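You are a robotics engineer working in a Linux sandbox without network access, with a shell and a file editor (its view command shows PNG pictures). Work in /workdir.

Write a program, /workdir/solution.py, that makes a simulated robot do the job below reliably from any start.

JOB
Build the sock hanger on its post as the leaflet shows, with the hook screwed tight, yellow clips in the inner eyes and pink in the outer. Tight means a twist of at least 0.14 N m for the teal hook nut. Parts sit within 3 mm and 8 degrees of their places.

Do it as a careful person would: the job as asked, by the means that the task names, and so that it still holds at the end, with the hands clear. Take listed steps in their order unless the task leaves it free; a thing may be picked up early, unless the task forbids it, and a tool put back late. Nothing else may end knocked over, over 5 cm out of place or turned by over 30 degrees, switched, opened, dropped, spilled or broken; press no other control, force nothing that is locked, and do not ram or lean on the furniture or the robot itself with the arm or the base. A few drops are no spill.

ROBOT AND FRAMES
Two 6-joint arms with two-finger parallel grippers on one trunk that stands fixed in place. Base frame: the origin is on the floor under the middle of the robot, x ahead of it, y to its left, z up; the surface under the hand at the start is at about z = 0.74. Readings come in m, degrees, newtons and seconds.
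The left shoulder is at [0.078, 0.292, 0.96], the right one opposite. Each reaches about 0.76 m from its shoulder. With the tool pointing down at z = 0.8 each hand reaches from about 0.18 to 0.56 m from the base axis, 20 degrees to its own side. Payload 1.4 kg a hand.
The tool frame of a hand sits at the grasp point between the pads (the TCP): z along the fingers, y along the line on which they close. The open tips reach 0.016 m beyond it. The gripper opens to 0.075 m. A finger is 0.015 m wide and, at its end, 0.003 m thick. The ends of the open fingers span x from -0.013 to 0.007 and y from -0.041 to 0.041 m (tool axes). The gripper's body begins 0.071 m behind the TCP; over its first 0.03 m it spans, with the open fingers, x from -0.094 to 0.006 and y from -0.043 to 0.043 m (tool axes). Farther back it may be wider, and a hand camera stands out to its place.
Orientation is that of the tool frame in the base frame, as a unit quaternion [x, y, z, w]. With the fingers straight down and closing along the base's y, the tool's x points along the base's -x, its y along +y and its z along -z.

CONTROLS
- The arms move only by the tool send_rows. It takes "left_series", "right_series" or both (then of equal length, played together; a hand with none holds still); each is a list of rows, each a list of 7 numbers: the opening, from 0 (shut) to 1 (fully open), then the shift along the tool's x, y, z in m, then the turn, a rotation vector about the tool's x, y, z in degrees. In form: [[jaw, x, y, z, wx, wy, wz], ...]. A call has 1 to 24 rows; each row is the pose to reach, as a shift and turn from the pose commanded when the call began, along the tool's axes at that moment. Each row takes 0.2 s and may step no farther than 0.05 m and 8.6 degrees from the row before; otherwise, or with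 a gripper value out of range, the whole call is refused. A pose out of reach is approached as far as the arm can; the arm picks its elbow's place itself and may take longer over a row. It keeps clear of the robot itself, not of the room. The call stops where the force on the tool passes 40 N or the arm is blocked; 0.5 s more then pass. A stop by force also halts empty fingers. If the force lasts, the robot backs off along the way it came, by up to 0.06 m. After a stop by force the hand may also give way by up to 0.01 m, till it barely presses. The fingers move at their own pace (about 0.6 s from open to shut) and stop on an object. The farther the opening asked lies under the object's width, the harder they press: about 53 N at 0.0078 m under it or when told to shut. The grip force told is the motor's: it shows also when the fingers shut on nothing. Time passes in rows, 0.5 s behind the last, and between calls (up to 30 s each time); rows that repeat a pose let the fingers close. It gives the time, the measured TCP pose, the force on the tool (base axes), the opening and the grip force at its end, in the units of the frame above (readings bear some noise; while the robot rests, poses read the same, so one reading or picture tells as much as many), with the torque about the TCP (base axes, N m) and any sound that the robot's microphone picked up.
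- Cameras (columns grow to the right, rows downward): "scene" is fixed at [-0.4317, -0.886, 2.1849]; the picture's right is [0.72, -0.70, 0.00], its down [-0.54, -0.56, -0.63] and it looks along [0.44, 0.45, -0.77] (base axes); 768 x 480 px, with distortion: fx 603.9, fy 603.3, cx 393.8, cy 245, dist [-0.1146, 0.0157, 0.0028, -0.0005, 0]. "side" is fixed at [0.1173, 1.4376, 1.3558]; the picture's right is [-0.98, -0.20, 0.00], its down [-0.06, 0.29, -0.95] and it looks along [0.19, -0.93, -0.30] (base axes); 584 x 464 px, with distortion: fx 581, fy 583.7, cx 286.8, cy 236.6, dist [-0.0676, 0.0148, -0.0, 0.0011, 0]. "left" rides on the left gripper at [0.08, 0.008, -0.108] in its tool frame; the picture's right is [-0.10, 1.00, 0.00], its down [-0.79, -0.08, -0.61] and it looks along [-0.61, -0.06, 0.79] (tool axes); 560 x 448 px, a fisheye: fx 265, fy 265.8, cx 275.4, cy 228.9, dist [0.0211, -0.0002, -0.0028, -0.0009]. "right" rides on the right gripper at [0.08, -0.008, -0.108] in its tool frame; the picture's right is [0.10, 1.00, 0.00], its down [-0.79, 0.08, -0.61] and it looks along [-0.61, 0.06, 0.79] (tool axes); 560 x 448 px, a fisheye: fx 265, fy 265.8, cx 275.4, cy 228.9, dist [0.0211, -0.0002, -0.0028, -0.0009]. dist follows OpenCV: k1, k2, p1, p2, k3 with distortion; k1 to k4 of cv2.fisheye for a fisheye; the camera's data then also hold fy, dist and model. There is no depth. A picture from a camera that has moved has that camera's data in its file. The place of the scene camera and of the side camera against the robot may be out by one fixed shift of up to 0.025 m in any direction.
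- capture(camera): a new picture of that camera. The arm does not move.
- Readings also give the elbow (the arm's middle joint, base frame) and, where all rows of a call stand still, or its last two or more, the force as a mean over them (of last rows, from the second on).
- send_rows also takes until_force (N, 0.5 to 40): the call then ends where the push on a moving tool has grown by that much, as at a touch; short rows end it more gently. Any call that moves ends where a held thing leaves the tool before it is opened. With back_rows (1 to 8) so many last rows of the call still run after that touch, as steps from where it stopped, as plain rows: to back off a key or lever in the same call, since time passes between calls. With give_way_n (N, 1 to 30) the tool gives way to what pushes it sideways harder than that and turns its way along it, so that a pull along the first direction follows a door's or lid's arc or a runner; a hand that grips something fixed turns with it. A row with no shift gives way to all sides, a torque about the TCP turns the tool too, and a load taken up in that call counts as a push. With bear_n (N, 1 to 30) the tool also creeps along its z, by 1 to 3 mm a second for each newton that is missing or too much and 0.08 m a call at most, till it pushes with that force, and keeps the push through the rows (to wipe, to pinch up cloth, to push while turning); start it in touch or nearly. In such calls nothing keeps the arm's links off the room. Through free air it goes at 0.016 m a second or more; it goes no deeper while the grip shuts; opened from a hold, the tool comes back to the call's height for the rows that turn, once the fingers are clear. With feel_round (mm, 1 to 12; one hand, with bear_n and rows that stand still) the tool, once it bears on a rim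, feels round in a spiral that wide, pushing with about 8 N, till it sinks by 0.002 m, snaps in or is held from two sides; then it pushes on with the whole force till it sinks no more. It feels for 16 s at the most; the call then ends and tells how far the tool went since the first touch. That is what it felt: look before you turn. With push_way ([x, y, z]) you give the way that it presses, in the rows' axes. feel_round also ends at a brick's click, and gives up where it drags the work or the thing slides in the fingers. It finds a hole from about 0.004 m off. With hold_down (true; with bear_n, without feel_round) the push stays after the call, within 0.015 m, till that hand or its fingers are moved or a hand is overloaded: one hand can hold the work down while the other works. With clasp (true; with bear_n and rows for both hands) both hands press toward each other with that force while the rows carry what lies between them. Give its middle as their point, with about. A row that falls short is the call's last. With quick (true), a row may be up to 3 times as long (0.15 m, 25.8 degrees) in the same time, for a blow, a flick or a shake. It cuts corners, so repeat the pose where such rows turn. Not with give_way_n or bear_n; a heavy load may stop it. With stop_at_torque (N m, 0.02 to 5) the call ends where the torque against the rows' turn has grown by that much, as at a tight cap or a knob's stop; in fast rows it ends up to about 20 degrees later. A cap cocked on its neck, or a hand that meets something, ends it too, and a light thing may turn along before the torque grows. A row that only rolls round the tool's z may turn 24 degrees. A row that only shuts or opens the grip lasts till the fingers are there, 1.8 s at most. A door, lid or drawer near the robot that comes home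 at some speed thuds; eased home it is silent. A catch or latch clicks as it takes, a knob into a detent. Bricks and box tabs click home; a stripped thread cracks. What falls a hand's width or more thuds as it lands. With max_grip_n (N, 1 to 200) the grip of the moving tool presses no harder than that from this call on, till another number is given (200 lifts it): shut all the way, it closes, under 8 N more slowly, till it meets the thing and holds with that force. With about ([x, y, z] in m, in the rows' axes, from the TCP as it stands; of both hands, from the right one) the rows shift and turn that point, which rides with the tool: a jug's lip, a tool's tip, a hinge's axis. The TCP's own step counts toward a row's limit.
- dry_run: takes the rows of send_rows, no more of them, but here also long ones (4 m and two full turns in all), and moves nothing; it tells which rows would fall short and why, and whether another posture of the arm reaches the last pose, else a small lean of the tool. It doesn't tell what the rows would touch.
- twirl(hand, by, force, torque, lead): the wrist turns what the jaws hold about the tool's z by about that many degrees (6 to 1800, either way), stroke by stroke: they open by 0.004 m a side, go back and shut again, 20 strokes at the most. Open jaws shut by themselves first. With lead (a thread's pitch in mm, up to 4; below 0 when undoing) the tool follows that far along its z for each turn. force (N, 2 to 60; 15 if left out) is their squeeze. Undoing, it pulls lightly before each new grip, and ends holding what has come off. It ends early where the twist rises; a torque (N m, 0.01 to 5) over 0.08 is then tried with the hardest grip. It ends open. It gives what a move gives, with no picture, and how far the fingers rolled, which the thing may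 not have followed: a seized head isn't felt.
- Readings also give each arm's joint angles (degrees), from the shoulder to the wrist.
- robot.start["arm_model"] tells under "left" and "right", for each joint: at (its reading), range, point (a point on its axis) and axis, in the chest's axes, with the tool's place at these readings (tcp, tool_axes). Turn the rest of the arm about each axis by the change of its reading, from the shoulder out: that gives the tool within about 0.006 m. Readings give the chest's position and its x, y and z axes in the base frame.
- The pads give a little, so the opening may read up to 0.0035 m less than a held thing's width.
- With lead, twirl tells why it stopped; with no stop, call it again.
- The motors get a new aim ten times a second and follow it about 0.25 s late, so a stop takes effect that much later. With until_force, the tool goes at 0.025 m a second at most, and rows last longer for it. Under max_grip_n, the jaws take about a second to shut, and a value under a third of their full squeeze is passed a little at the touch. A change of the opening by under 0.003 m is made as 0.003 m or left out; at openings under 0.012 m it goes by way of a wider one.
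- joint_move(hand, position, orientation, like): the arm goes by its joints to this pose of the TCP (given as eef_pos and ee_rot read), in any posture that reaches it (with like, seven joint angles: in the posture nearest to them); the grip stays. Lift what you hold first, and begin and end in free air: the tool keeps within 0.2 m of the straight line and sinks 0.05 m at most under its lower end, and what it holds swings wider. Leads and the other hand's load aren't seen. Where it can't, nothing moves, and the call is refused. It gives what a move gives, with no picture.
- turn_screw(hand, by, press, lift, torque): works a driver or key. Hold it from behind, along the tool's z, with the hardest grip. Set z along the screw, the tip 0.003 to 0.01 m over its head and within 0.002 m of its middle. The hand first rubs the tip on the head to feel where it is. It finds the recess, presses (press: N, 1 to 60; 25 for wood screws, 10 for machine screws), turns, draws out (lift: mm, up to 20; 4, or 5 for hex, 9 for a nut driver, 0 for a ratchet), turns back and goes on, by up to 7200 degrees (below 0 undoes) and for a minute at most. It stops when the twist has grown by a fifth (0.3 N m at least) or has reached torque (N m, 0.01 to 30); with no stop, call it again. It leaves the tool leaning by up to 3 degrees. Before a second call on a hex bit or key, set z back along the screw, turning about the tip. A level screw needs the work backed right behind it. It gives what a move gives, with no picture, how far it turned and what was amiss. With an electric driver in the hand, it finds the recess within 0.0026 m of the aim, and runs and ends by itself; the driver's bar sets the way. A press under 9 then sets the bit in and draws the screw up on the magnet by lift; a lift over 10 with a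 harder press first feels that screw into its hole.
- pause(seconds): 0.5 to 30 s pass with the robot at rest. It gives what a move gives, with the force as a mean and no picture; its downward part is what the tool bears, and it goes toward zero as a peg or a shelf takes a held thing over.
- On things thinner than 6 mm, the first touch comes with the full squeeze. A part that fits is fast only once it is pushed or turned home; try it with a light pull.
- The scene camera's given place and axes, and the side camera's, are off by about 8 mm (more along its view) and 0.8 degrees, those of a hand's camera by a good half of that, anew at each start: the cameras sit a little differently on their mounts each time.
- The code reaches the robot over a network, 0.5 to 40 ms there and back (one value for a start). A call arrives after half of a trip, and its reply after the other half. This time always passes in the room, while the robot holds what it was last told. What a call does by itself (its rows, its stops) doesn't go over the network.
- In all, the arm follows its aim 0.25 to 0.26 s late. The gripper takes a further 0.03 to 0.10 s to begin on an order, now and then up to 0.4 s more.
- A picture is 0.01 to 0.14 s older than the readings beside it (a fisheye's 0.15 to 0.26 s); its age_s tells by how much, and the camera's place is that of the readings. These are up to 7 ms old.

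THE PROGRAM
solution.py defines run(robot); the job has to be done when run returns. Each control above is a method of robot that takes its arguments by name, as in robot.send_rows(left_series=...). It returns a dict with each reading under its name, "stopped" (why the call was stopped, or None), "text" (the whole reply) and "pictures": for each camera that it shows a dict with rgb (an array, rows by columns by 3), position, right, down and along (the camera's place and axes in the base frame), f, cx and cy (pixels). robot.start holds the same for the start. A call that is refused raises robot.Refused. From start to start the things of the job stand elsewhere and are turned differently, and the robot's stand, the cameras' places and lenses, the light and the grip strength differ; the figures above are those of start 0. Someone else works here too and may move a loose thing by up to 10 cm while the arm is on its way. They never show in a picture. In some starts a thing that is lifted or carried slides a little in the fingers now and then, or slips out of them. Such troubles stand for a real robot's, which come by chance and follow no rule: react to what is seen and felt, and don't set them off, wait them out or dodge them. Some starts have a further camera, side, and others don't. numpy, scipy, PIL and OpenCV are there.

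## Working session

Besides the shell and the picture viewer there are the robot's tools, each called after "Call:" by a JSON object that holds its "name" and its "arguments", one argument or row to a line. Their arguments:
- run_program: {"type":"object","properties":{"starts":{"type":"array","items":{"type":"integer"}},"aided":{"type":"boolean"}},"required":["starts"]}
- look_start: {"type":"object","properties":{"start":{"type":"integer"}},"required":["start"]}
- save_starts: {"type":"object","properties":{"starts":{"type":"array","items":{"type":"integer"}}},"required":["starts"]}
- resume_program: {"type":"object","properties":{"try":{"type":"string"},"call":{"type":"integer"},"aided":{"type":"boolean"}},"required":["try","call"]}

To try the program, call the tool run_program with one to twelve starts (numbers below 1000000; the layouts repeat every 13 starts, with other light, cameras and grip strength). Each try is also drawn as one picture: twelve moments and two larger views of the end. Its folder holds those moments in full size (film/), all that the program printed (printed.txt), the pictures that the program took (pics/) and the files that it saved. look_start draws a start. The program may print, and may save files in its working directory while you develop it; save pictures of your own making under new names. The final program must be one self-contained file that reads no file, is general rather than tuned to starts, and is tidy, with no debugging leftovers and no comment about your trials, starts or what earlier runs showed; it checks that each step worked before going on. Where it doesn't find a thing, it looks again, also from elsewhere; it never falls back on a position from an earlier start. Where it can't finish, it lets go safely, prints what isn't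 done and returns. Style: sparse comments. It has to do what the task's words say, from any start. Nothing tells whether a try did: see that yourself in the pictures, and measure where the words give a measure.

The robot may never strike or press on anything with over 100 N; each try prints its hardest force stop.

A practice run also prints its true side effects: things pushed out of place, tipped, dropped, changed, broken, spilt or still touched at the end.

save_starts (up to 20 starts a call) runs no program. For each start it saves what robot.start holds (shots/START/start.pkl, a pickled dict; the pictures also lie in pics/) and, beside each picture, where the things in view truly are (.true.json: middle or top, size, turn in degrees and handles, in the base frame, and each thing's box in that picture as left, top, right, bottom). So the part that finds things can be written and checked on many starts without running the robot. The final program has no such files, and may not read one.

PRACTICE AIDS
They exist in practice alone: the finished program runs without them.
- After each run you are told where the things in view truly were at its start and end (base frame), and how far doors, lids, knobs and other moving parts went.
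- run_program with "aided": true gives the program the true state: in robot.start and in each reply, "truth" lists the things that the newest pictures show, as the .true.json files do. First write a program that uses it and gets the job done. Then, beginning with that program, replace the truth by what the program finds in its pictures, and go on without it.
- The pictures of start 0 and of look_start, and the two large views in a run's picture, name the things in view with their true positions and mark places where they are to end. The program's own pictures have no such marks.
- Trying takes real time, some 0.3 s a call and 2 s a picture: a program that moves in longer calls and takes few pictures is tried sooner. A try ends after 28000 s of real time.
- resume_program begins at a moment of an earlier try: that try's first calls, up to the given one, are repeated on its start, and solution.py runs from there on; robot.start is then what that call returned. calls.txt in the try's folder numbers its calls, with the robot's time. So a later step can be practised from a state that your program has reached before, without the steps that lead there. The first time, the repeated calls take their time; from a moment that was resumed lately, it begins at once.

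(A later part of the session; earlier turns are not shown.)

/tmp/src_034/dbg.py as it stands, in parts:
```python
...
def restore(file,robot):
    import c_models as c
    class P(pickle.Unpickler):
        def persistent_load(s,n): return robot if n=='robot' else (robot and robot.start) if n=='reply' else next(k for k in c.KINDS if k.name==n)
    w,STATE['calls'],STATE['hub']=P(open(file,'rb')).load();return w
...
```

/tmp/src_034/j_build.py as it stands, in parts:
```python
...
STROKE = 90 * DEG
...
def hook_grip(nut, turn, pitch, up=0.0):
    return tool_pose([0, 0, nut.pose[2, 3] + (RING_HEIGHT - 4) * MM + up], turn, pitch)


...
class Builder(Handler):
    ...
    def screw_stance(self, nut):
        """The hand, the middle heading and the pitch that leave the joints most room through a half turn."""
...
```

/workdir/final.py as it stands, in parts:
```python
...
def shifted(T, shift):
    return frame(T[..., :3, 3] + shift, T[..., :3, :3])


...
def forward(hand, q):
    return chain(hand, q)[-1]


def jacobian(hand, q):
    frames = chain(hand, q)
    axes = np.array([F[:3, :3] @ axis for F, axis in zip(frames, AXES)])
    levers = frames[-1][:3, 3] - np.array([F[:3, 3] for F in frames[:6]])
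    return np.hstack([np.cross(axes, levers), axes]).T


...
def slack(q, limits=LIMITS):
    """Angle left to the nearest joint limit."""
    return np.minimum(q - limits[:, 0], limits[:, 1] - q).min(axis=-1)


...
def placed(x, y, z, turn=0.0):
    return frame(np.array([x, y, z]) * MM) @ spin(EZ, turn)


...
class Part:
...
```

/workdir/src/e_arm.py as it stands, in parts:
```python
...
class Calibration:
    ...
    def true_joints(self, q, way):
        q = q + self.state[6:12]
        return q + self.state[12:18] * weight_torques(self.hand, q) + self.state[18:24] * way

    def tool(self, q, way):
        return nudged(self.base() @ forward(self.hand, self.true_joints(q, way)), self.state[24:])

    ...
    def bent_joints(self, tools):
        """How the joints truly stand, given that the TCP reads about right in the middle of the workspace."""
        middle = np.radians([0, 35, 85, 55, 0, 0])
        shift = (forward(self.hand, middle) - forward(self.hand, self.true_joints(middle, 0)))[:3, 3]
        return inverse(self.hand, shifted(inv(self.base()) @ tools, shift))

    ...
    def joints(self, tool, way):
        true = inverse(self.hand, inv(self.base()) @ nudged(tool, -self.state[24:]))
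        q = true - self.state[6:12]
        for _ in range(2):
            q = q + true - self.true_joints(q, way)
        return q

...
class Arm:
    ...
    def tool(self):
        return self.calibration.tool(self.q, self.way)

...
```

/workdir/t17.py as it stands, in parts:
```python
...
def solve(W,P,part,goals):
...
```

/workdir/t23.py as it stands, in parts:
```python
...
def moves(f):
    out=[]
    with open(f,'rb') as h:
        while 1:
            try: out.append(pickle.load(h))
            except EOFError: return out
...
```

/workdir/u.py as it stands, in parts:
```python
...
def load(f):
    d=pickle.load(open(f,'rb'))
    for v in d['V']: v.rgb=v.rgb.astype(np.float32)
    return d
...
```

```bash
cd /workdir; grep -vE "look|TRUTH" runs/036_start2005/log.txt | cut -c1-170 | sed -n 3,75p; ls runs/036_start2005/cp; cat > t75.py <<'E'
from u import *
from j_build import *
b=restore(sys.argv[1],None)
arm=b.arms[1];c=arm.calibration
print(c.state[6:12]/DEG,c.state[12:18]/DEG)
for q in ([16.8,44,42.2,79.6,-19,-84],[16,48,43.2,78.7,-19,-89],[14,52,31.3,74.7,-19,-91],[14,52.5,25,72.3,-19,-90]):
    q=np.radians(q);print(q/DEG,c.true_joints(q,0)/DEG,c.bent_joints(c.tool(q,0))/DEG)
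E
python3 t75.py runs/036_start2005/cp/$(ls runs/036_start2005/cp | sort -n | tail -1)
```

```text
 128 c40 t1032 FOUND hanger arm [-14.6 -14.1 817.2] z[ 0.01 -0.01  1.  ] x[-0.7  -0.71  0.  ] 0.92 351
 132 c40 t1032 FOUND hanger arm [-14.4  13.8 817.5] z[0.01 0.01 1.  ] x[-0.71  0.71 -0.  ] 0.92 222
 135 c40 t1032 FOUND hanger arm [ 13.3  14.1 818.2] z[0.01 0.01 1.  ] x[ 0.71  0.71 -0.01] 0.79 145
 138 c40 t1032 FOUND hanger arm [ 14.3 -14.3 817.1] z[0.03 0.03 1.  ] x[ 0.71 -0.71 -0.  ] 0.82 90
 141 c40 t1032 FOUND clamp disc [ -0.1  -0.5 827.2] z[-0.  0.  1.] x[1.   0.06 0.  ] 0.82 206
 143 c40 t1032 FOUND hook nut [ -2.5  -6.1 847.8] z[0.4  0.91 0.15] x[-0.44  0.05  0.9 ] 0.74 100
 145 c40 t1032 FOUND yellow clip [ -94.2 -205.5  817.4] z[-0.    0.01  1.  ] x[ 0.09  1.   -0.01] 0.95 182
 146 c40 t1032 FOUND yellow clip [ -95.8 -312.7  817.1] z[-0.    0.01  1.  ] x[-0.02  1.   -0.01] 0.93 189
 147 c40 t1032 FOUND yellow clip [  14.1 -258.9  816.8] z[0. 0. 1.] x[-0.02  1.   -0.  ] 0.93 99
 148 c40 t1032 FOUND yellow clip [  14.2 -367.3  816.9] z[0.01 0.   1.  ] x[-0.01  1.   -0.  ] 0.96 178
 149 c40 t1032 FOUND pink clip [ -95.7 -258.7  817.1] z[-0.  0.  1.] x[ 0.03  1.   -0.  ] 0.94 182
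 150 c40 t1032 FOUND pink clip [ -94.3 -367.9  817. ] z[-0.    0.01  1.  ] x[-0.19  0.98 -0.01] 0.83 125
 151 c40 t1032 FOUND pink clip [  16.  -204.7  816.7] z[0. 0. 1.] x[ 0.37  0.93 -0.  ] 0.97 158
 152 c40 t1032 FOUND pink clip [  14.2 -313.1  816.9] z[0.   0.01 1.  ] x[-0.05  1.   -0.  ] 0.97 185
 152 c40 t1032 CHECKPOINT 40
 154 c40 t1032 STEP hook nut [ -2.5  -6.1 847.8] z[0.4  0.91 0.15] x[-0.44  0.05  0.9 ] right at [  0.   5. 859.] tilt 10 head 65 c8.4 [  0.    0.  841.4] z[0. 0. 1.] x[1
 211 c44 t1069 confirm hook nut 0.31 27 abs 0.08 [-0.1 -1.3  0.   0.2 -0.  -1.7]
 211 c44 t1069 MISHAP the hook nut is not where it was
 235 c48 t1078 BOARD MOVED [ 1. -1.  1.] 0.0
 243 c50 t1080 confirm hook nut 0.24 41 abs 0.19 [ 0.2 -1.6  2.4  1.9  1.3 -3.3]
 262 c51 t1086 BOARD MOVED [1. 3. 1.] 0.0
 285 c54 t1090 BOARD MOVED [1. 0. 2.] 0.0
 304 c56 t1095 BOARD MOVED [-3. -2. -4.] 0.0
 337 c61 t1106 FOUND hook nut [  0.2  -0.2 840.9] z[-0.  0.  1.] x[ 0.31 -0.95  0.  ] 0.97 225
 337 c61 t1106 CHECKPOINT 61
 355 c66 t1116 confirm hook nut 0.99 191 abs 0.00 [-0.  -0.2 -0.1  0.1  0.1 -0.5]
 355 c66 t1116 screw right 13.392497753751096 20.0
 362 c69 t1120 MISHAP the hand was stopped: None
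 395 c79 t1139 confirm hook nut 0.99 143 abs 0.00 [-0.3  0.3 -0.  -0.2 -0.1  0.1]
 395 c79 t1139 CHECKPOINT 79
 422 c86 t1154 confirm hook nut 0.98 174 abs 0.00 [ 0.2 -0.2  0.1  0.2  0.1 -0.2]
 422 c86 t1154 screw right 13.392497753751096 20.0
 431 c89 t1159 MISHAP the hand was stopped: None
 466 c99 t1178 confirm hook nut 0.99 163 abs 0.00 [-0.   0.1 -0.   0.  -0.1  0.2]
 466 c99 t1178 CHECKPOINT 99
 482 c105 t1188 confirm hook nut 0.99 145 abs 0.00 [-0.1  0.1  0.1 -0.   0.  -0.1]
 483 c105 t1188 screw right 13.392497753751096 20.0
 497 c109 t1197 MISHAP the hand was stopped: None
 500 c110 t1198 ENOUGH
40.pkl
61.pkl
79.pkl
99.pkl
[ 0.07 -0.41 -0.25  5.11 -1.14 -3.02] [ 0.    0.08  0.1   0.35  0.02 -0.  ]
[ 16.8  44.   42.2  79.6 -19.  -84. ] [ 16.87  44.36  42.42  84.8  -20.13 -87.02] [ 15.95  59.71   1.76  98.4  -20.26 -88.01]
[ 16.   48.   43.2  78.7 -19.  -89. ] [ 16.07  48.39  43.42  83.86 -20.13 -92.02] [ 15.21  64.06   2.2   98.12 -20.19 -92.95]
[ 14.   52.   31.3  74.7 -19.  -91. ] [ 14.07  52.43  31.54  79.97 -20.13 -94.02] [ 13.33  62.35 -12.34  88.04 -20.33 -94.8 ]
[ 14.   52.5  25.   72.3 -19.  -90. ] [ 14.07  52.93  25.24  77.64 -20.13 -93.02] [ 13.33  59.86 -15.16  82.39 -20.44 -93.76]
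```

```bash
cd /workdir; cat > t76.py <<'E'
"""true q4 models against the moves that fell short / got there"""
from u import *
from j_build import *
rows=[]
for R in sorted(glob.glob('runs/0[23]*')):
    if not os.path.exists(R+'/moves.pkl') or not os.path.exists(R+'/cp'): continue
    cps=sorted(int(f[:-4]) for f in os.listdir(R+'/cp'))
    try: b=restore(R+'/cp/%d.pkl'%cps[-1],None)
    except Exception as e: continue
    f=open(R+'/moves.pkl','rb')
    while 1:
        try: c,hand,start,path,before,aim,q,lead,way,free=pickle.load(f)
        except EOFError: break
        except ValueError: break
        cal=b.arms[hand=='right'].calibration
        if len(cal.state)!=30: break
        miss=(q-path[-1])/DEG
        middle=np.radians([0,35,85,55,0,0])
        shift=(forward(hand,middle)-forward(hand,cal.true_joints(middle,0)))[:3,3]
        e=gap(shifted(forward(hand,cal.true_joints(q,0)),shift),forward(hand,q))
        rows.append(dict(R=R,c=c,hand=hand,q=q,goal=path[-1],miss=miss,e=e,J=jacobian(hand,q),bent=cal.bent_joints(cal.tool(q,0)),free=free))
pickle.dump(rows,open('/tmp/rows76.pkl','wb'))
def dls(r,lam,w=0.3):
    W=np.diag([1,1,1,w,w,w]);J=W@r['J'];return J.T@np.linalg.solve(J@J.T+lam**2*np.eye(6),W@r['e'])
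print(len(rows))
for r in rows:
    m=r['miss']
    lim=m[3]<-1.5 and abs(np.delete(m,3)).max()<1.3
    if lim or r['bent'][3]>88*DEG or r['bent'][2]<15*DEG:
        print(r['R'][5:],r['c'],r['hand'][0],'LIM' if lim else '   ',(r['q']/DEG).round()[1:5],m[1:4],'bent',(r['bent']/DEG).round()[2:4],'dls',[((r['q']+dls(r,l))/DEG).round()[2:4].tolist() for l in (0.001,0.02)])
E
python3 t76.py | cut -c1-170 | head -70
```

```text
9555
022_start0 389 r     [29. 64. 84.  0.] [ 0.38 -0.6   0.5 ] bent [58. 90.] dls [[59.0, 90.0], [59.0, 89.0]]
022_start0 442 r     [ 6. 81. 84.  0.] [-0.02  0.16  0.17] bent [76. 89.] dls [[77.0, 88.0], [77.0, 88.0]]
022_start0 519 l LIM [66. 55. -9. -3.] [ 1.21 -0.42 -1.65] bent [ 58. -10.] dls [[58.0, -10.0], [58.0, -9.0]]
022_start0 522 l LIM [66. 55. -8. -3.] [ 1.21 -0.1  -2.26] bent [58. -9.] dls [[58.0, -9.0], [58.0, -9.0]]
022_start0 523 l LIM [ 66.  56. -10.  -4.] [-0.05  0.81 -2.38] bent [ 59. -11.] dls [[59.0, -11.0], [59.0, -11.0]]
022_start0 586 r     [ 6. 80. 84.  0.] [-0.   -0.17 -0.1 ] bent [76. 88.] dls [[76.0, 88.0], [77.0, 88.0]]
022_start0 615 l LIM [66. 53. -5.  2.] [ 0.49  0.79 -1.93] bent [57. -6.] dls [[57.0, -6.0], [57.0, -6.0]]
022_start0 651 l LIM [65. 55. -6. 15.] [ 0.22  0.77 -1.63] bent [58. -7.] dls [[58.0, -7.0], [58.0, -6.0]]
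022_start0 712 l LIM [66. 54. -7.  9.] [ 0.67  0.57 -2.18] bent [58. -8.] dls [[58.0, -8.0], [57.0, -7.0]]
022_start0 841 l LIM [ 63.  65. -18.  -8.] [ 1.05 -0.36 -1.83] bent [ 68. -19.] dls [[68.0, -19.0], [68.0, -19.0]]
022_start0 985 l LIM [ 62.  65. -16.  -8.] [ 0.92  0.52 -1.99] bent [ 68. -16.] dls [[68.0, -16.0], [68.0, -16.0]]
022_start0 1076 l     [67. 26. 86. 22.] [ 0.26  0.44 -0.4 ] bent [19. 90.] dls [[21.0, 89.0], [24.0, 87.0]]
022_start0 1138 l LIM [ 60.  74. -27.  -2.] [ 0.51  0.15 -2.18] bent [ 76. -27.] dls [[76.0, -27.0], [76.0, -27.0]]
022_start0 1141 l LIM [ 60.  73. -26.  -3.] [ 0.85 -0.26 -2.01] bent [ 76. -27.] dls [[76.0, -27.0], [76.0, -26.0]]
022_start0 1153 l LIM [ 59.  75. -28.  -2.] [ 0.74 -0.18 -1.83] bent [ 78. -28.] dls [[78.0, -28.0], [78.0, -28.0]]
022_start0 1156 l LIM [ 59.  75. -28.  -2.] [ 0.58 -0.05 -1.79] bent [ 78. -28.] dls [[78.0, -28.0], [78.0, -28.0]]
022_start0 1159 l LIM [ 61.  75. -30.  -3.] [-0.39 -0.1  -1.72] bent [ 77. -31.] dls [[77.0, -31.0], [77.0, -31.0]]
022_start0 1171 l LIM [ 59.  76. -30.  -1.] [ 0.79  0.06 -1.8 ] bent [ 79. -30.] dls [[79.0, -30.0], [79.0, -30.0]]
022_start0 1192 l LIM [ 64.  71. -29. -27.] [-0.6   0.2  -1.52] bent [ 74. -30.] dls [[74.0, -30.0], [74.0, -30.0]]
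022_start0 1296 l LIM [ 60.  67. -14.  -9.] [-0.4   0.11 -1.73] bent [ 69. -14.] dls [[69.0, -14.0], [69.0, -14.0]]
022_start0 1298 l LIM [ 60.  67. -14.  -8.] [ 0.53  0.09 -2.34] bent [ 70. -15.] dls [[70.0, -15.0], [70.0, -14.0]]
022_start0 1301 l LIM [ 60.  67. -13.  -8.] [ 0.43 -0.19 -1.65] bent [ 69. -14.] dls [[69.0, -14.0], [69.0, -14.0]]
022_start0 1313 l LIM [60. 65. -9. -7.] [ 0.42  0.65 -1.59] bent [67. -9.] dls [[68.0, -9.0], [67.0, -9.0]]
022_start0 1329 l LIM [61. 62. -5. -7.] [-0.61  1.19 -1.54] bent [65. -5.] dls [[65.0, -5.0], [65.0, -5.0]]
022_start0 1418 l LIM [ 58.  71. -14.  -6.] [ 0.85  0.5  -2.66] bent [ 73. -14.] dls [[73.0, -14.0], [73.0, -14.0]]
022_start0 1505 r     [15. 76. 85. -0.] [ 0.06 -0.05  0.14] bent [70. 90.] dls [[70.0, 90.0], [71.0, 90.0]]
022_start0 1507 r     [34. 54. 86. -2.] [ 0.33 -0.64  0.15] bent [48. 92.] dls [[49.0, 92.0], [50.0, 91.0]]
022_start0 1586 r     [ 57.  24.  74. -59.] [ -2.15   3.59 -11.79] bent [-14.  84.] dls [[-18.0, 100.0], [13.0, 82.0]]
022_start0 1588 r     [ 59.  27.  73. -59.] [-1.26  8.04 -8.02] bent [-12.  84.] dls [[-4.0, 94.0], [15.0, 82.0]]
022_start0 1764 r     [ 49.  47.  75. -69.] [-0.06  0.04  0.45] bent [27. 90.] dls [[33.0, 87.0], [37.0, 84.0]]
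022_start0 1824 r     [ 65.  46.  76. -72.] [-0.91  1.68 -1.22] bent [27. 91.] dls [[32.0, 88.0], [37.0, 85.0]]
022_start0 1825 r LIM [ 60.  42.  80. -72.] [-0.67  0.7  -3.93] bent [ 2. 99.] dls [[25.0, 93.0], [31.0, 88.0]]
022_start10 1082 r LIM [  8. 145. -27. -63.] [-0.7  -0.23 -1.73] bent [145. -25.] dls [[145.0, -26.0], [145.0, -26.0]]
022_start10 1101 r     [ 79.  22.  80. -16.] [ 0.87 -1.95  1.27] bent [15. 83.] dls [[16.0, 83.0], [20.0, 80.0]]
022_start10 1109 r     [ 78.  20.  81. -15.] [-0.57  1.49 -0.93] bent [10. 85.] dls [[14.0, 85.0], [19.0, 82.0]]
022_start10 1743 r     [51. 36. 87. -1.] [ 0.43 -0.76  0.58] bent [34. 88.] dls [[35.0, 88.0], [35.0, 87.0]]
022_start3 52 r     [44. 60. 80. 11.] [ 0.07  0.51 -0.3 ] bent [47. 91.] dls [[48.0, 90.0], [50.0, 90.0]]
022_start3 112 r     [ 69.  31.  71. -11.] [-0.67  0.42 -1.11] bent [-15.  85.] dls [[-1.0, 92.0], [13.0, 85.0]]
022_start3 119 r     [ 73.  35.  63. -11.] [ 0.05  0.18 -0.07] bent [-12.  79.] dls [[8.0, 82.0], [17.0, 76.0]]
022_start3 121 r     [ 71.  31.  68. -11.] [-0.22 -1.48  0.67] bent [-15.  82.] dls [[-2.0, 90.0], [12.0, 82.0]]
022_start3 128 r     [58. 41. 70. 12.] [ 0.2  -0.52 -0.02] bent [-4. 89.] dls [[21.0, 85.0], [26.0, 82.0]]
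022_start3 139 r     [65. 26. 67. 18.] [ -1.75   6.32 -18.75] bent [-16.  78.] dls [[-16.0, 94.0], [9.0, 80.0]]
022_start3 141 r     [61. 41. 71. -5.] [ 2.88 -1.27  1.63] bent [-5. 89.] dls [[20.0, 86.0], [25.0, 83.0]]
022_start3 151 r     [72. 24. 71.  7.] [-0.58 -4.5  -2.11] bent [-18.  81.] dls [[-29.0, 103.0], [7.0, 84.0]]
022_start3 157 r     [ 52.  47.  70. -12.] [ 0.06 -0.41  0.29] bent [20. 88.] dls [[31.0, 83.0], [33.0, 81.0]]
022_start3 159 r     [58. 47. 70. 23.] [-1.06  2.36 -0.96] bent [20. 88.] dls [[31.0, 83.0], [34.0, 81.0]]
022_start3 200 r     [60. 40. 70.  5.] [ 0.39 -0.72  0.46] bent [-6. 88.] dls [[19.0, 86.0], [24.0, 82.0]]
022_start3 205 r     [57. 39. 75. 20.] [ 0.06  0.31 -0.18] bent [-6. 92.] dls [[19.0, 90.0], [24.0, 87.0]]
022_start3 210 r     [65. 27. 67. -0.] [ -2.65   6.73 -18.98] bent [-16.  78.] dls [[-14.0, 93.0], [9.0, 80.0]]
022_start3 222 r     [70. 26. 70. -2.] [-2.88 -0.9  -3.47] bent [-17.  82.] dls [[-17.0, 98.0], [8.0, 84.0]]
022_start3 225 r     [57. 41. 72. 11.] [0.15 0.11 0.76] bent [-4. 90.] dls [[21.0, 87.0], [26.0, 84.0]]
022_start3 232 r     [ 69.  28.  69. -11.] [-4.34  1.31 -5.03] bent [-16.  81.] dls [[-12.0, 94.0], [9.0, 82.0]]
022_start3 255 r     [57. 45. 71. 11.] [ 0.1  -0.14  0.09] bent [ 5. 92.] dls [[28.0, 84.0], [32.0, 82.0]]
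022_start3 261 r     [71. 27. 69. -0.] [-2.44  4.07 -8.9 ] bent [-16.  81.] dls [[-13.0, 95.0], [9.0, 83.0]]
022_start3 274 r     [56. 42. 74. 19.] [-0.32  0.69 -0.4 ] bent [-3. 92.] dls [[22.0, 88.0], [27.0, 85.0]]
022_start3 288 r     [51. 47. 71. -5.] [-0.38  0.73 -0.49] bent [19. 90.] dls [[30.0, 84.0], [33.0, 82.0]]
022_start3 289 r     [ 69.  33.  68. -12.] [-3.49  4.72 -4.44] bent [-14.  83.] dls [[3.0, 88.0], [14.0, 82.0]]
022_start3 291 r     [ 70.  30.  70. -12.] [-1.81  4.64 -6.03] bent [-15.  83.] dls [[-6.0, 93.0], [11.0, 84.0]]
022_start3 296 r     [56. 39. 74.  4.] [-0.6   0.86  0.28] bent [-7. 91.] dls [[17.0, 89.0], [23.0, 86.0]]
022_start3 297 r     [56. 45. 67.  4.] [-0.06 -0.56  0.29] bent [ 4. 88.] dls [[28.0, 81.0], [31.0, 79.0]]
022_start3 308 r     [55. 46. 70.  5.] [ 0.57 -0.74  1.24] bent [ 9. 91.] dls [[29.0, 83.0], [32.0, 81.0]]
022_start3 315 r     [70. 27. 71.  8.] [-2.76 -0.69 -2.99] bent [-17.  83.] dls [[-15.0, 98.0], [8.0, 84.0]]
022_start3 334 r LIM [ 71.  31.  70. -13.] [-1.05  0.84 -1.71] bent [-15.  83.] dls [[-3.0, 92.0], [12.0, 83.0]]
022_start3 340 r     [58. 38. 72. 13.] [-0.01 -0.16  0.02] bent [-8. 89.] dls [[16.0, 88.0], [22.0, 84.0]]
022_start3 345 r     [ 58.  43.  67. -17.] [0.13 0.22 0.57] bent [-2. 86.] dls [[24.0, 81.0], [28.0, 78.0]]
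022_start3 350 r     [71. 26. 72.  8.] [-2.9   0.8  -3.59] bent [-17.  83.] dls [[-17.0, 99.0], [8.0, 85.0]]
022_start3 356 r     [54. 47. 69. -2.] [ 0.2  -0.59  0.4 ] bent [16. 89.] dls [[30.0, 83.0], [33.0, 81.0]]
022_start3 371 r     [55. 36. 77.  9.] [-0.17  0.26 -0.1 ] bent [-9. 92.] dls [[12.0, 93.0], [20.0, 89.0]]
022_start3 379 r     [ 71.  25.  70. -11.] [-1.95 -2.46 -2.84] bent [-17.  81.] dls [[-24.0, 100.0], [7.0, 83.0]]
```

```bash
cd /workdir; cat > t77.py <<'E'
from u import *
from j_build import *
rows=pickle.load(open('/tmp/rows76.pkl','rb'))
def dls(r,lam,w=0.3,q=None):
    W=np.diag([1,1,1,w,w,w]);J=W@(r['J'] if q is None else jacobian(r['hand'],q));return J.T@np.linalg.solve(J@J.T+lam**2*np.eye(6),W@r['e'])
rows=[r for r in rows if r['free'] and r['goal'][3]>55*DEG]
bad=np.array([r['miss'][3]<-2.0 for r in rows])
print(len(rows),bad.sum())
for name,f in [('read',lambda r:r['goal'])]+[('dls%g'%l,lambda r,l=l:r['goal']+dls(r,l,q=r['goal'])) for l in (0.001,0.005,0.01,0.02)]:
    v=np.array([f(r)[3] for r in rows])/DEG
    print(name,[(a,int(((v>=a)&(v<a+2)).sum()),int((bad&(v>=a)&(v<a+2)).sum())) for a in range(76,96,2)],'below',int((bad&(v<76)).sum()),'above',int((v>=96).sum()),int((bad&(v>=96)).sum()))
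print('reached at the limit')
for r in rows:
    if r['R'][5:8]>='028' and r['miss'][3]<-2: print(r['R'][5:],r['c'],r['hand'][0],(r['q']/DEG).round()[1:5],r['miss'][1:4],'bent',(r['bent']/DEG).round()[2:4],[((r['q']+dls(r,l))/DEG).round()[2:4].tolist() for l in (0.001,0.01)])
E
python3 t77.py | cut -c1-230
```

```text
4294 44
read [(76, 142, 2), (78, 395, 3), (80, 78, 2), (82, 59, 4), (84, 78, 15), (86, 5, 2), (88, 0, 0), (90, 0, 0), (92, 0, 0), (94, 0, 0)] below 16 above 0 0
dls0.001 [(76, 265, 0), (78, 220, 0), (80, 185, 0), (82, 128, 0), (84, 50, 0), (86, 34, 1), (88, 23, 0), (90, 5, 0), (92, 3, 1), (94, 6, 4)] below 6 above 32 32
dls0.005 [(76, 266, 0), (78, 218, 0), (80, 187, 0), (82, 127, 0), (84, 53, 1), (86, 31, 0), (88, 23, 0), (90, 3, 0), (92, 4, 1), (94, 5, 4)] below 6 above 32 32
dls0.01 [(76, 261, 0), (78, 222, 0), (80, 186, 1), (82, 131, 0), (84, 50, 0), (86, 30, 0), (88, 18, 0), (90, 6, 2), (92, 6, 5), (94, 8, 7)] below 6 above 23 23
dls0.02 [(76, 259, 0), (78, 230, 0), (80, 182, 0), (82, 127, 0), (84, 49, 2), (86, 32, 7), (88, 16, 5), (90, 7, 5), (92, 4, 3), (94, 6, 6)] below 7 above 9 9
reached at the limit
028_start159 171 r [65. 40. 77. 14.] [-0.18  1.54 -8.22] bent [-6. 95.] [[19.0, 93.0], [21.0, 92.0]]
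028_start159 198 r [66. 42. 78. 10.] [-0.06  0.28 -2.22] bent [-3. 97.] [[22.0, 93.0], [24.0, 92.0]]
028_start164 323 r [56. 65. 58. -1.] [-1.42  4.08 -2.29] bent [62. 61.] [[62.0, 62.0], [62.0, 62.0]]
036_start2005 5 r [ 44.  42.  80. -19.] [ 0.11  0.22 -4.36] bent [ 1. 98.] [[25.0, 93.0], [26.0, 92.0]]
036_start2005 68 r [ 48.  44.  79. -19.] [ 0.14  0.22 -5.26] bent [ 3. 99.] [[27.0, 92.0], [28.0, 92.0]]
036_start2005 70 r [ 52.  31.  75. -19.] [  0.18   0.27 -12.33] bent [-12.  88.] [[3.0, 94.0], [7.0, 91.0]]
036_start2005 88 r [ 49.  41.  79. -19.] [ 0.08 -0.06 -6.54] bent [-2. 97.] [[23.0, 92.0], [25.0, 92.0]]
036_start2005 90 r [ 53.  25.  72. -19.] [ -0.47  -1.07 -14.66] bent [-15.  83.] [[-16.0, 98.0], [-4.0, 91.0]]
036_start2005 108 r [ 49.  41.  79. -19.] [ 0.2  -0.32 -6.38] bent [-2. 97.] [[23.0, 93.0], [24.0, 92.0]]
```

```bash
cd /workdir; cat > t78.py <<'E'
from u import *
from j_build import *
for R in sorted(glob.glob('runs/0[23]*')):
    if R[5:8]<'028' or not os.path.exists(R+'/cp'): continue
    cps=sorted(int(f[:-4]) for f in os.listdir(R+'/cp'))
    try: b=restore(R+'/cp/%d.pkl'%cps[-1],None)
    except Exception as e: continue
    nut=Part(NUT,placed(0,0,841.4),None);out=[]
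    a,m,p=b.screw_stance(nut)
    for pitch in range(20,46,5):
        best=[]
        for up in (0,50):
            tools=hook_grip(nut,m+np.linspace(-STROKE,STROKE,9),pitch*DEG,up*MM)
            best.append(round(min(*(slack(a.calibration.joints(t,a.way)) for t in tools),*slack(a.calibration.bent_joints(tools),TRUE_LIMITS))/DEG))
        out.append(tuple(best))
    print(R[5:],int(R.split('start')[1])%13,a.hand[0],round(m/DEG),round(p/DEG),out)
E
python3 t78.py
```

```text
028_start159 3 r 13 20 [(4, -13), (2, -14), (-1, -15), (-5, -17), (-12, -19), (-16, -22)]
028_start163 7 r 13 20 [(16, 7), (13, 5), (10, 2), (7, -1), (4, -4), (0, -8)]
028_start164 8 r 3 20 [(11, -2), (10, -4), (8, -6), (6, -9), (3, -13), (0, -21)]
030_start169 0 r 13 20 [(19, 11), (16, 9), (13, 6), (10, 4), (6, 0), (3, -4)]
030_start179 10 r 13 20 [(18, 10), (15, 8), (12, 6), (9, 3), (5, 0), (1, -4)]
030_start180 11 r 13 20 [(9, -3), (7, -5), (4, -8), (2, -11), (-2, -14), (-6, -19)]
030_start181 12 r 13 20 [(-1, -29), (-4, -32), (-7, -34), (-11, -36), (-18, -38), (-24, -41)]
031_start180 11 r 13 20 [(9, -3), (7, -5), (5, -8), (2, -11), (-2, -14), (-6, -19)]
036_start2005 3 r 13 20 [(5, -14), (3, -15), (0, -16), (-3, -17), (-8, -19), (-16, -22)]
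```

```bash
cd /workdir; cat > t78.py <<'E'
from u import *
from j_build import *
for R in sorted(glob.glob('runs/0[23]*')):
    if R[5:8]<'028' or not os.path.exists(R+'/cp') or int(R.split('start')[1])%13 not in (3,12,8,11): continue
    cps=sorted(int(f[:-4]) for f in os.listdir(R+'/cp'))
    try: b=restore(R+'/cp/%d.pkl'%cps[-1],None)
    except Exception as e: continue
    nut=Part(NUT,placed(0,0,841.4),None)
    a,m,p=b.screw_stance(nut);m=math.atan2(*-a.calibration.shoulder[1::-1, 3])
    print(R[5:],int(R.split('start')[1])%13,a.hand[0],round(m/DEG),round(p/DEG))
    for pitch,up in ((10,0),(15,0),(20,0),(25,0),(20,50)):
        tools=hook_grip(nut,m+np.arange(-100,101,25)*DEG,pitch*DEG,up*MM)
        r=np.array([a.calibration.joints(t,a.way) for t in tools]);t=a.calibration.bent_joints(tools)
        print('  ',pitch,up,'read',(slack(r)/DEG).round().astype(int),'true',(slack(t,TRUE_LIMITS)/DEG).round().astype(int),'elbow',(r[:,2]/DEG).round().astype(int))
E
python3 t78.py
```

```text
028_start159 3 r 13 20
   10 0 read [12 17 21 24 25 25 22 19 14] true [ 5 10 13 16 17 16 14 10  6] elbow [56 56 55 55 55 55 55 56 56]
   15 0 read [10 19 27 33 35 34 29 22 13] true [ 2 12 21 27 29 27 22 14  4] elbow [53 58 62 65 66 66 63 59 54]
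   20 0 read [ 7 20 32 41 44 42 35 24 11] true [-4 14 27 36 39 37 30 17  1] elbow [49 60 68 73 76 75 70 63 52]
   25 0 read [ 2 21 37 48 53 51 42 27  8] true [-13  15  33  44  49  46  36  20  -3] elbow [44 61 73 81 84 83 76 66 50]
   20 50 read [-10   8  21  30  33  31  24  12  -4] true [-16  -5  14  24  27  25  17   2 -15] elbow [27 45 56 63 65 64 59 49 34]
028_start164 8 r 13 20
   10 0 read [13 17 21 23 23 21 18 14 10] true [14 18 21 23 23 22 19 15 11] elbow [59 59 59 58 58 59 59 59 59]
   15 0 read [12 21 28 32 32 29 23 15  6] true [13 22 29 33 33 30 24 16  7] elbow [59 63 67 69 69 67 64 60 55]
   20 0 read [11 24 34 40 41 37 28 15  2] true [12 25 36 42 42 38 29 16  3] elbow [58 67 74 77 78 75 69 61 51]
   25 0 read [10 27 41 49 50 44 32 16 -3] true [10 28 42 50 51 46 34 17 -3] elbow [57 71 80 85 86 82 74 62 45]
   20 50 read [ -2  13  23  29  30  26  16   3 -13] true [ -2  13  24  30  31  27  17   3 -19] elbow [43 55 63 67 68 65 58 47 32]
030_start180 11 r 13 20
   10 0 read [10 14 18 21 22 22 20 16 12] true [16 22 26 29 30 29 27 24 19] elbow [66 66 66 66 65 65 66 66 66]
   15 0 read [ 7 16 23 29 31 30 26 19 11] true [13 23 31 36 38 37 33 26 18] elbow [63 67 71 74 75 74 72 69 65]
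   20 0 read [ 4 16 28 36 40 38 32 22  9] true [11 24 35 43 47 45 39 29 17] elbow [60 69 76 81 83 82 79 72 64]
   25 0 read [ 0 17 33 43 48 46 38 24  7] true [ 8 25 40 50 55 53 45 31 15] elbow [56 70 81 88 91 90 84 75 62]
   20 50 read [-9  5 17 25 29 28 21 10 -3] true [ 0 13 24 32 36 34 28 18  5] elbow [46 57 66 71 74 73 69 61 51]
030_start181 12 r 13 20
   10 0 read [ 0  4  8 10 11 11  9  5  1] true [ 6 10 14 17 18 17 15 11  7] elbow [40 39 39 38 38 38 39 39 40]
   15 0 read [-4  7 16 22 24 22 17  9 -1] true [ 2 12 21 27 29 28 23 15  5] elbow [35 43 49 53 54 53 50 45 37]
   20 0 read [-10   9  22  31  34  32  25  12  -5] true [-2 14 27 36 39 37 30 18  2] elbow [26 46 57 64 66 64 59 49 33]
   25 0 read [-18  10  28  39  44  41  31  15  -9] true [-11  16  33  44  49  46  37  21  -1] elbow [ 3 49 64 72 76 74 66 53 27]
   20 50 read [-36 -11   9  19  23  20  12  -4 -32] true [-17  -3  15  24  28  26  18   3 -15] elbow [-15  17  42  51  54  52  45  28 -11]
031_start180 11 r 13 20
   10 0 read [10 15 19 21 23 22 20 16 12] true [15 22 26 28 30 29 27 23 19] elbow [66 66 66 66 66 66 66 66 66]
   15 0 read [ 7 16 23 29 31 30 26 19 11] true [13 23 30 36 38 37 33 26 18] elbow [63 67 71 74 75 74 72 69 65]
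   20 0 read [ 4 17 28 36 40 39 32 22  9] true [11 24 35 43 46 45 39 29 16] elbow [60 69 76 81 83 82 79 72 64]
   25 0 read [ 0 17 33 44 48 46 38 24  7] true [ 8 24 39 50 55 53 44 31 15] elbow [56 70 81 88 91 90 84 75 62]
   20 50 read [-8  5 17 26 29 28 21 11 -3] true [-1 12 24 32 36 34 28 17  5] elbow [46 57 66 71 74 73 69 61 51]
036_start2005 3 r 13 20
   10 0 read [11 18 22 25 26 25 23 20 15] true [ 7 11 15 17 18 18 16 12  8] elbow [58 58 57 57 57 57 57 58 58]
   15 0 read [ 9 19 27 33 35 34 30 22 14] true [ 3 13 22 27 30 28 23 16  6] elbow [55 60 64 67 68 67 65 61 56]
   20 0 read [ 7 21 33 41 44 43 36 25 12] true [-2 15 28 36 40 38 31 19  3] elbow [51 61 69 75 77 76 72 64 55]
   25 0 read [ 3 22 38 49 53 51 42 28 10] true [-8 16 33 45 49 47 37 21  0] elbow [47 63 75 82 85 84 78 67 53]
   20 50 read [-8  8 21 30 33 32 25 13 -2] true [-17  -1  15  25  28  26  18   4 -15] elbow [32 48 58 64 67 65 60 52 38]
```

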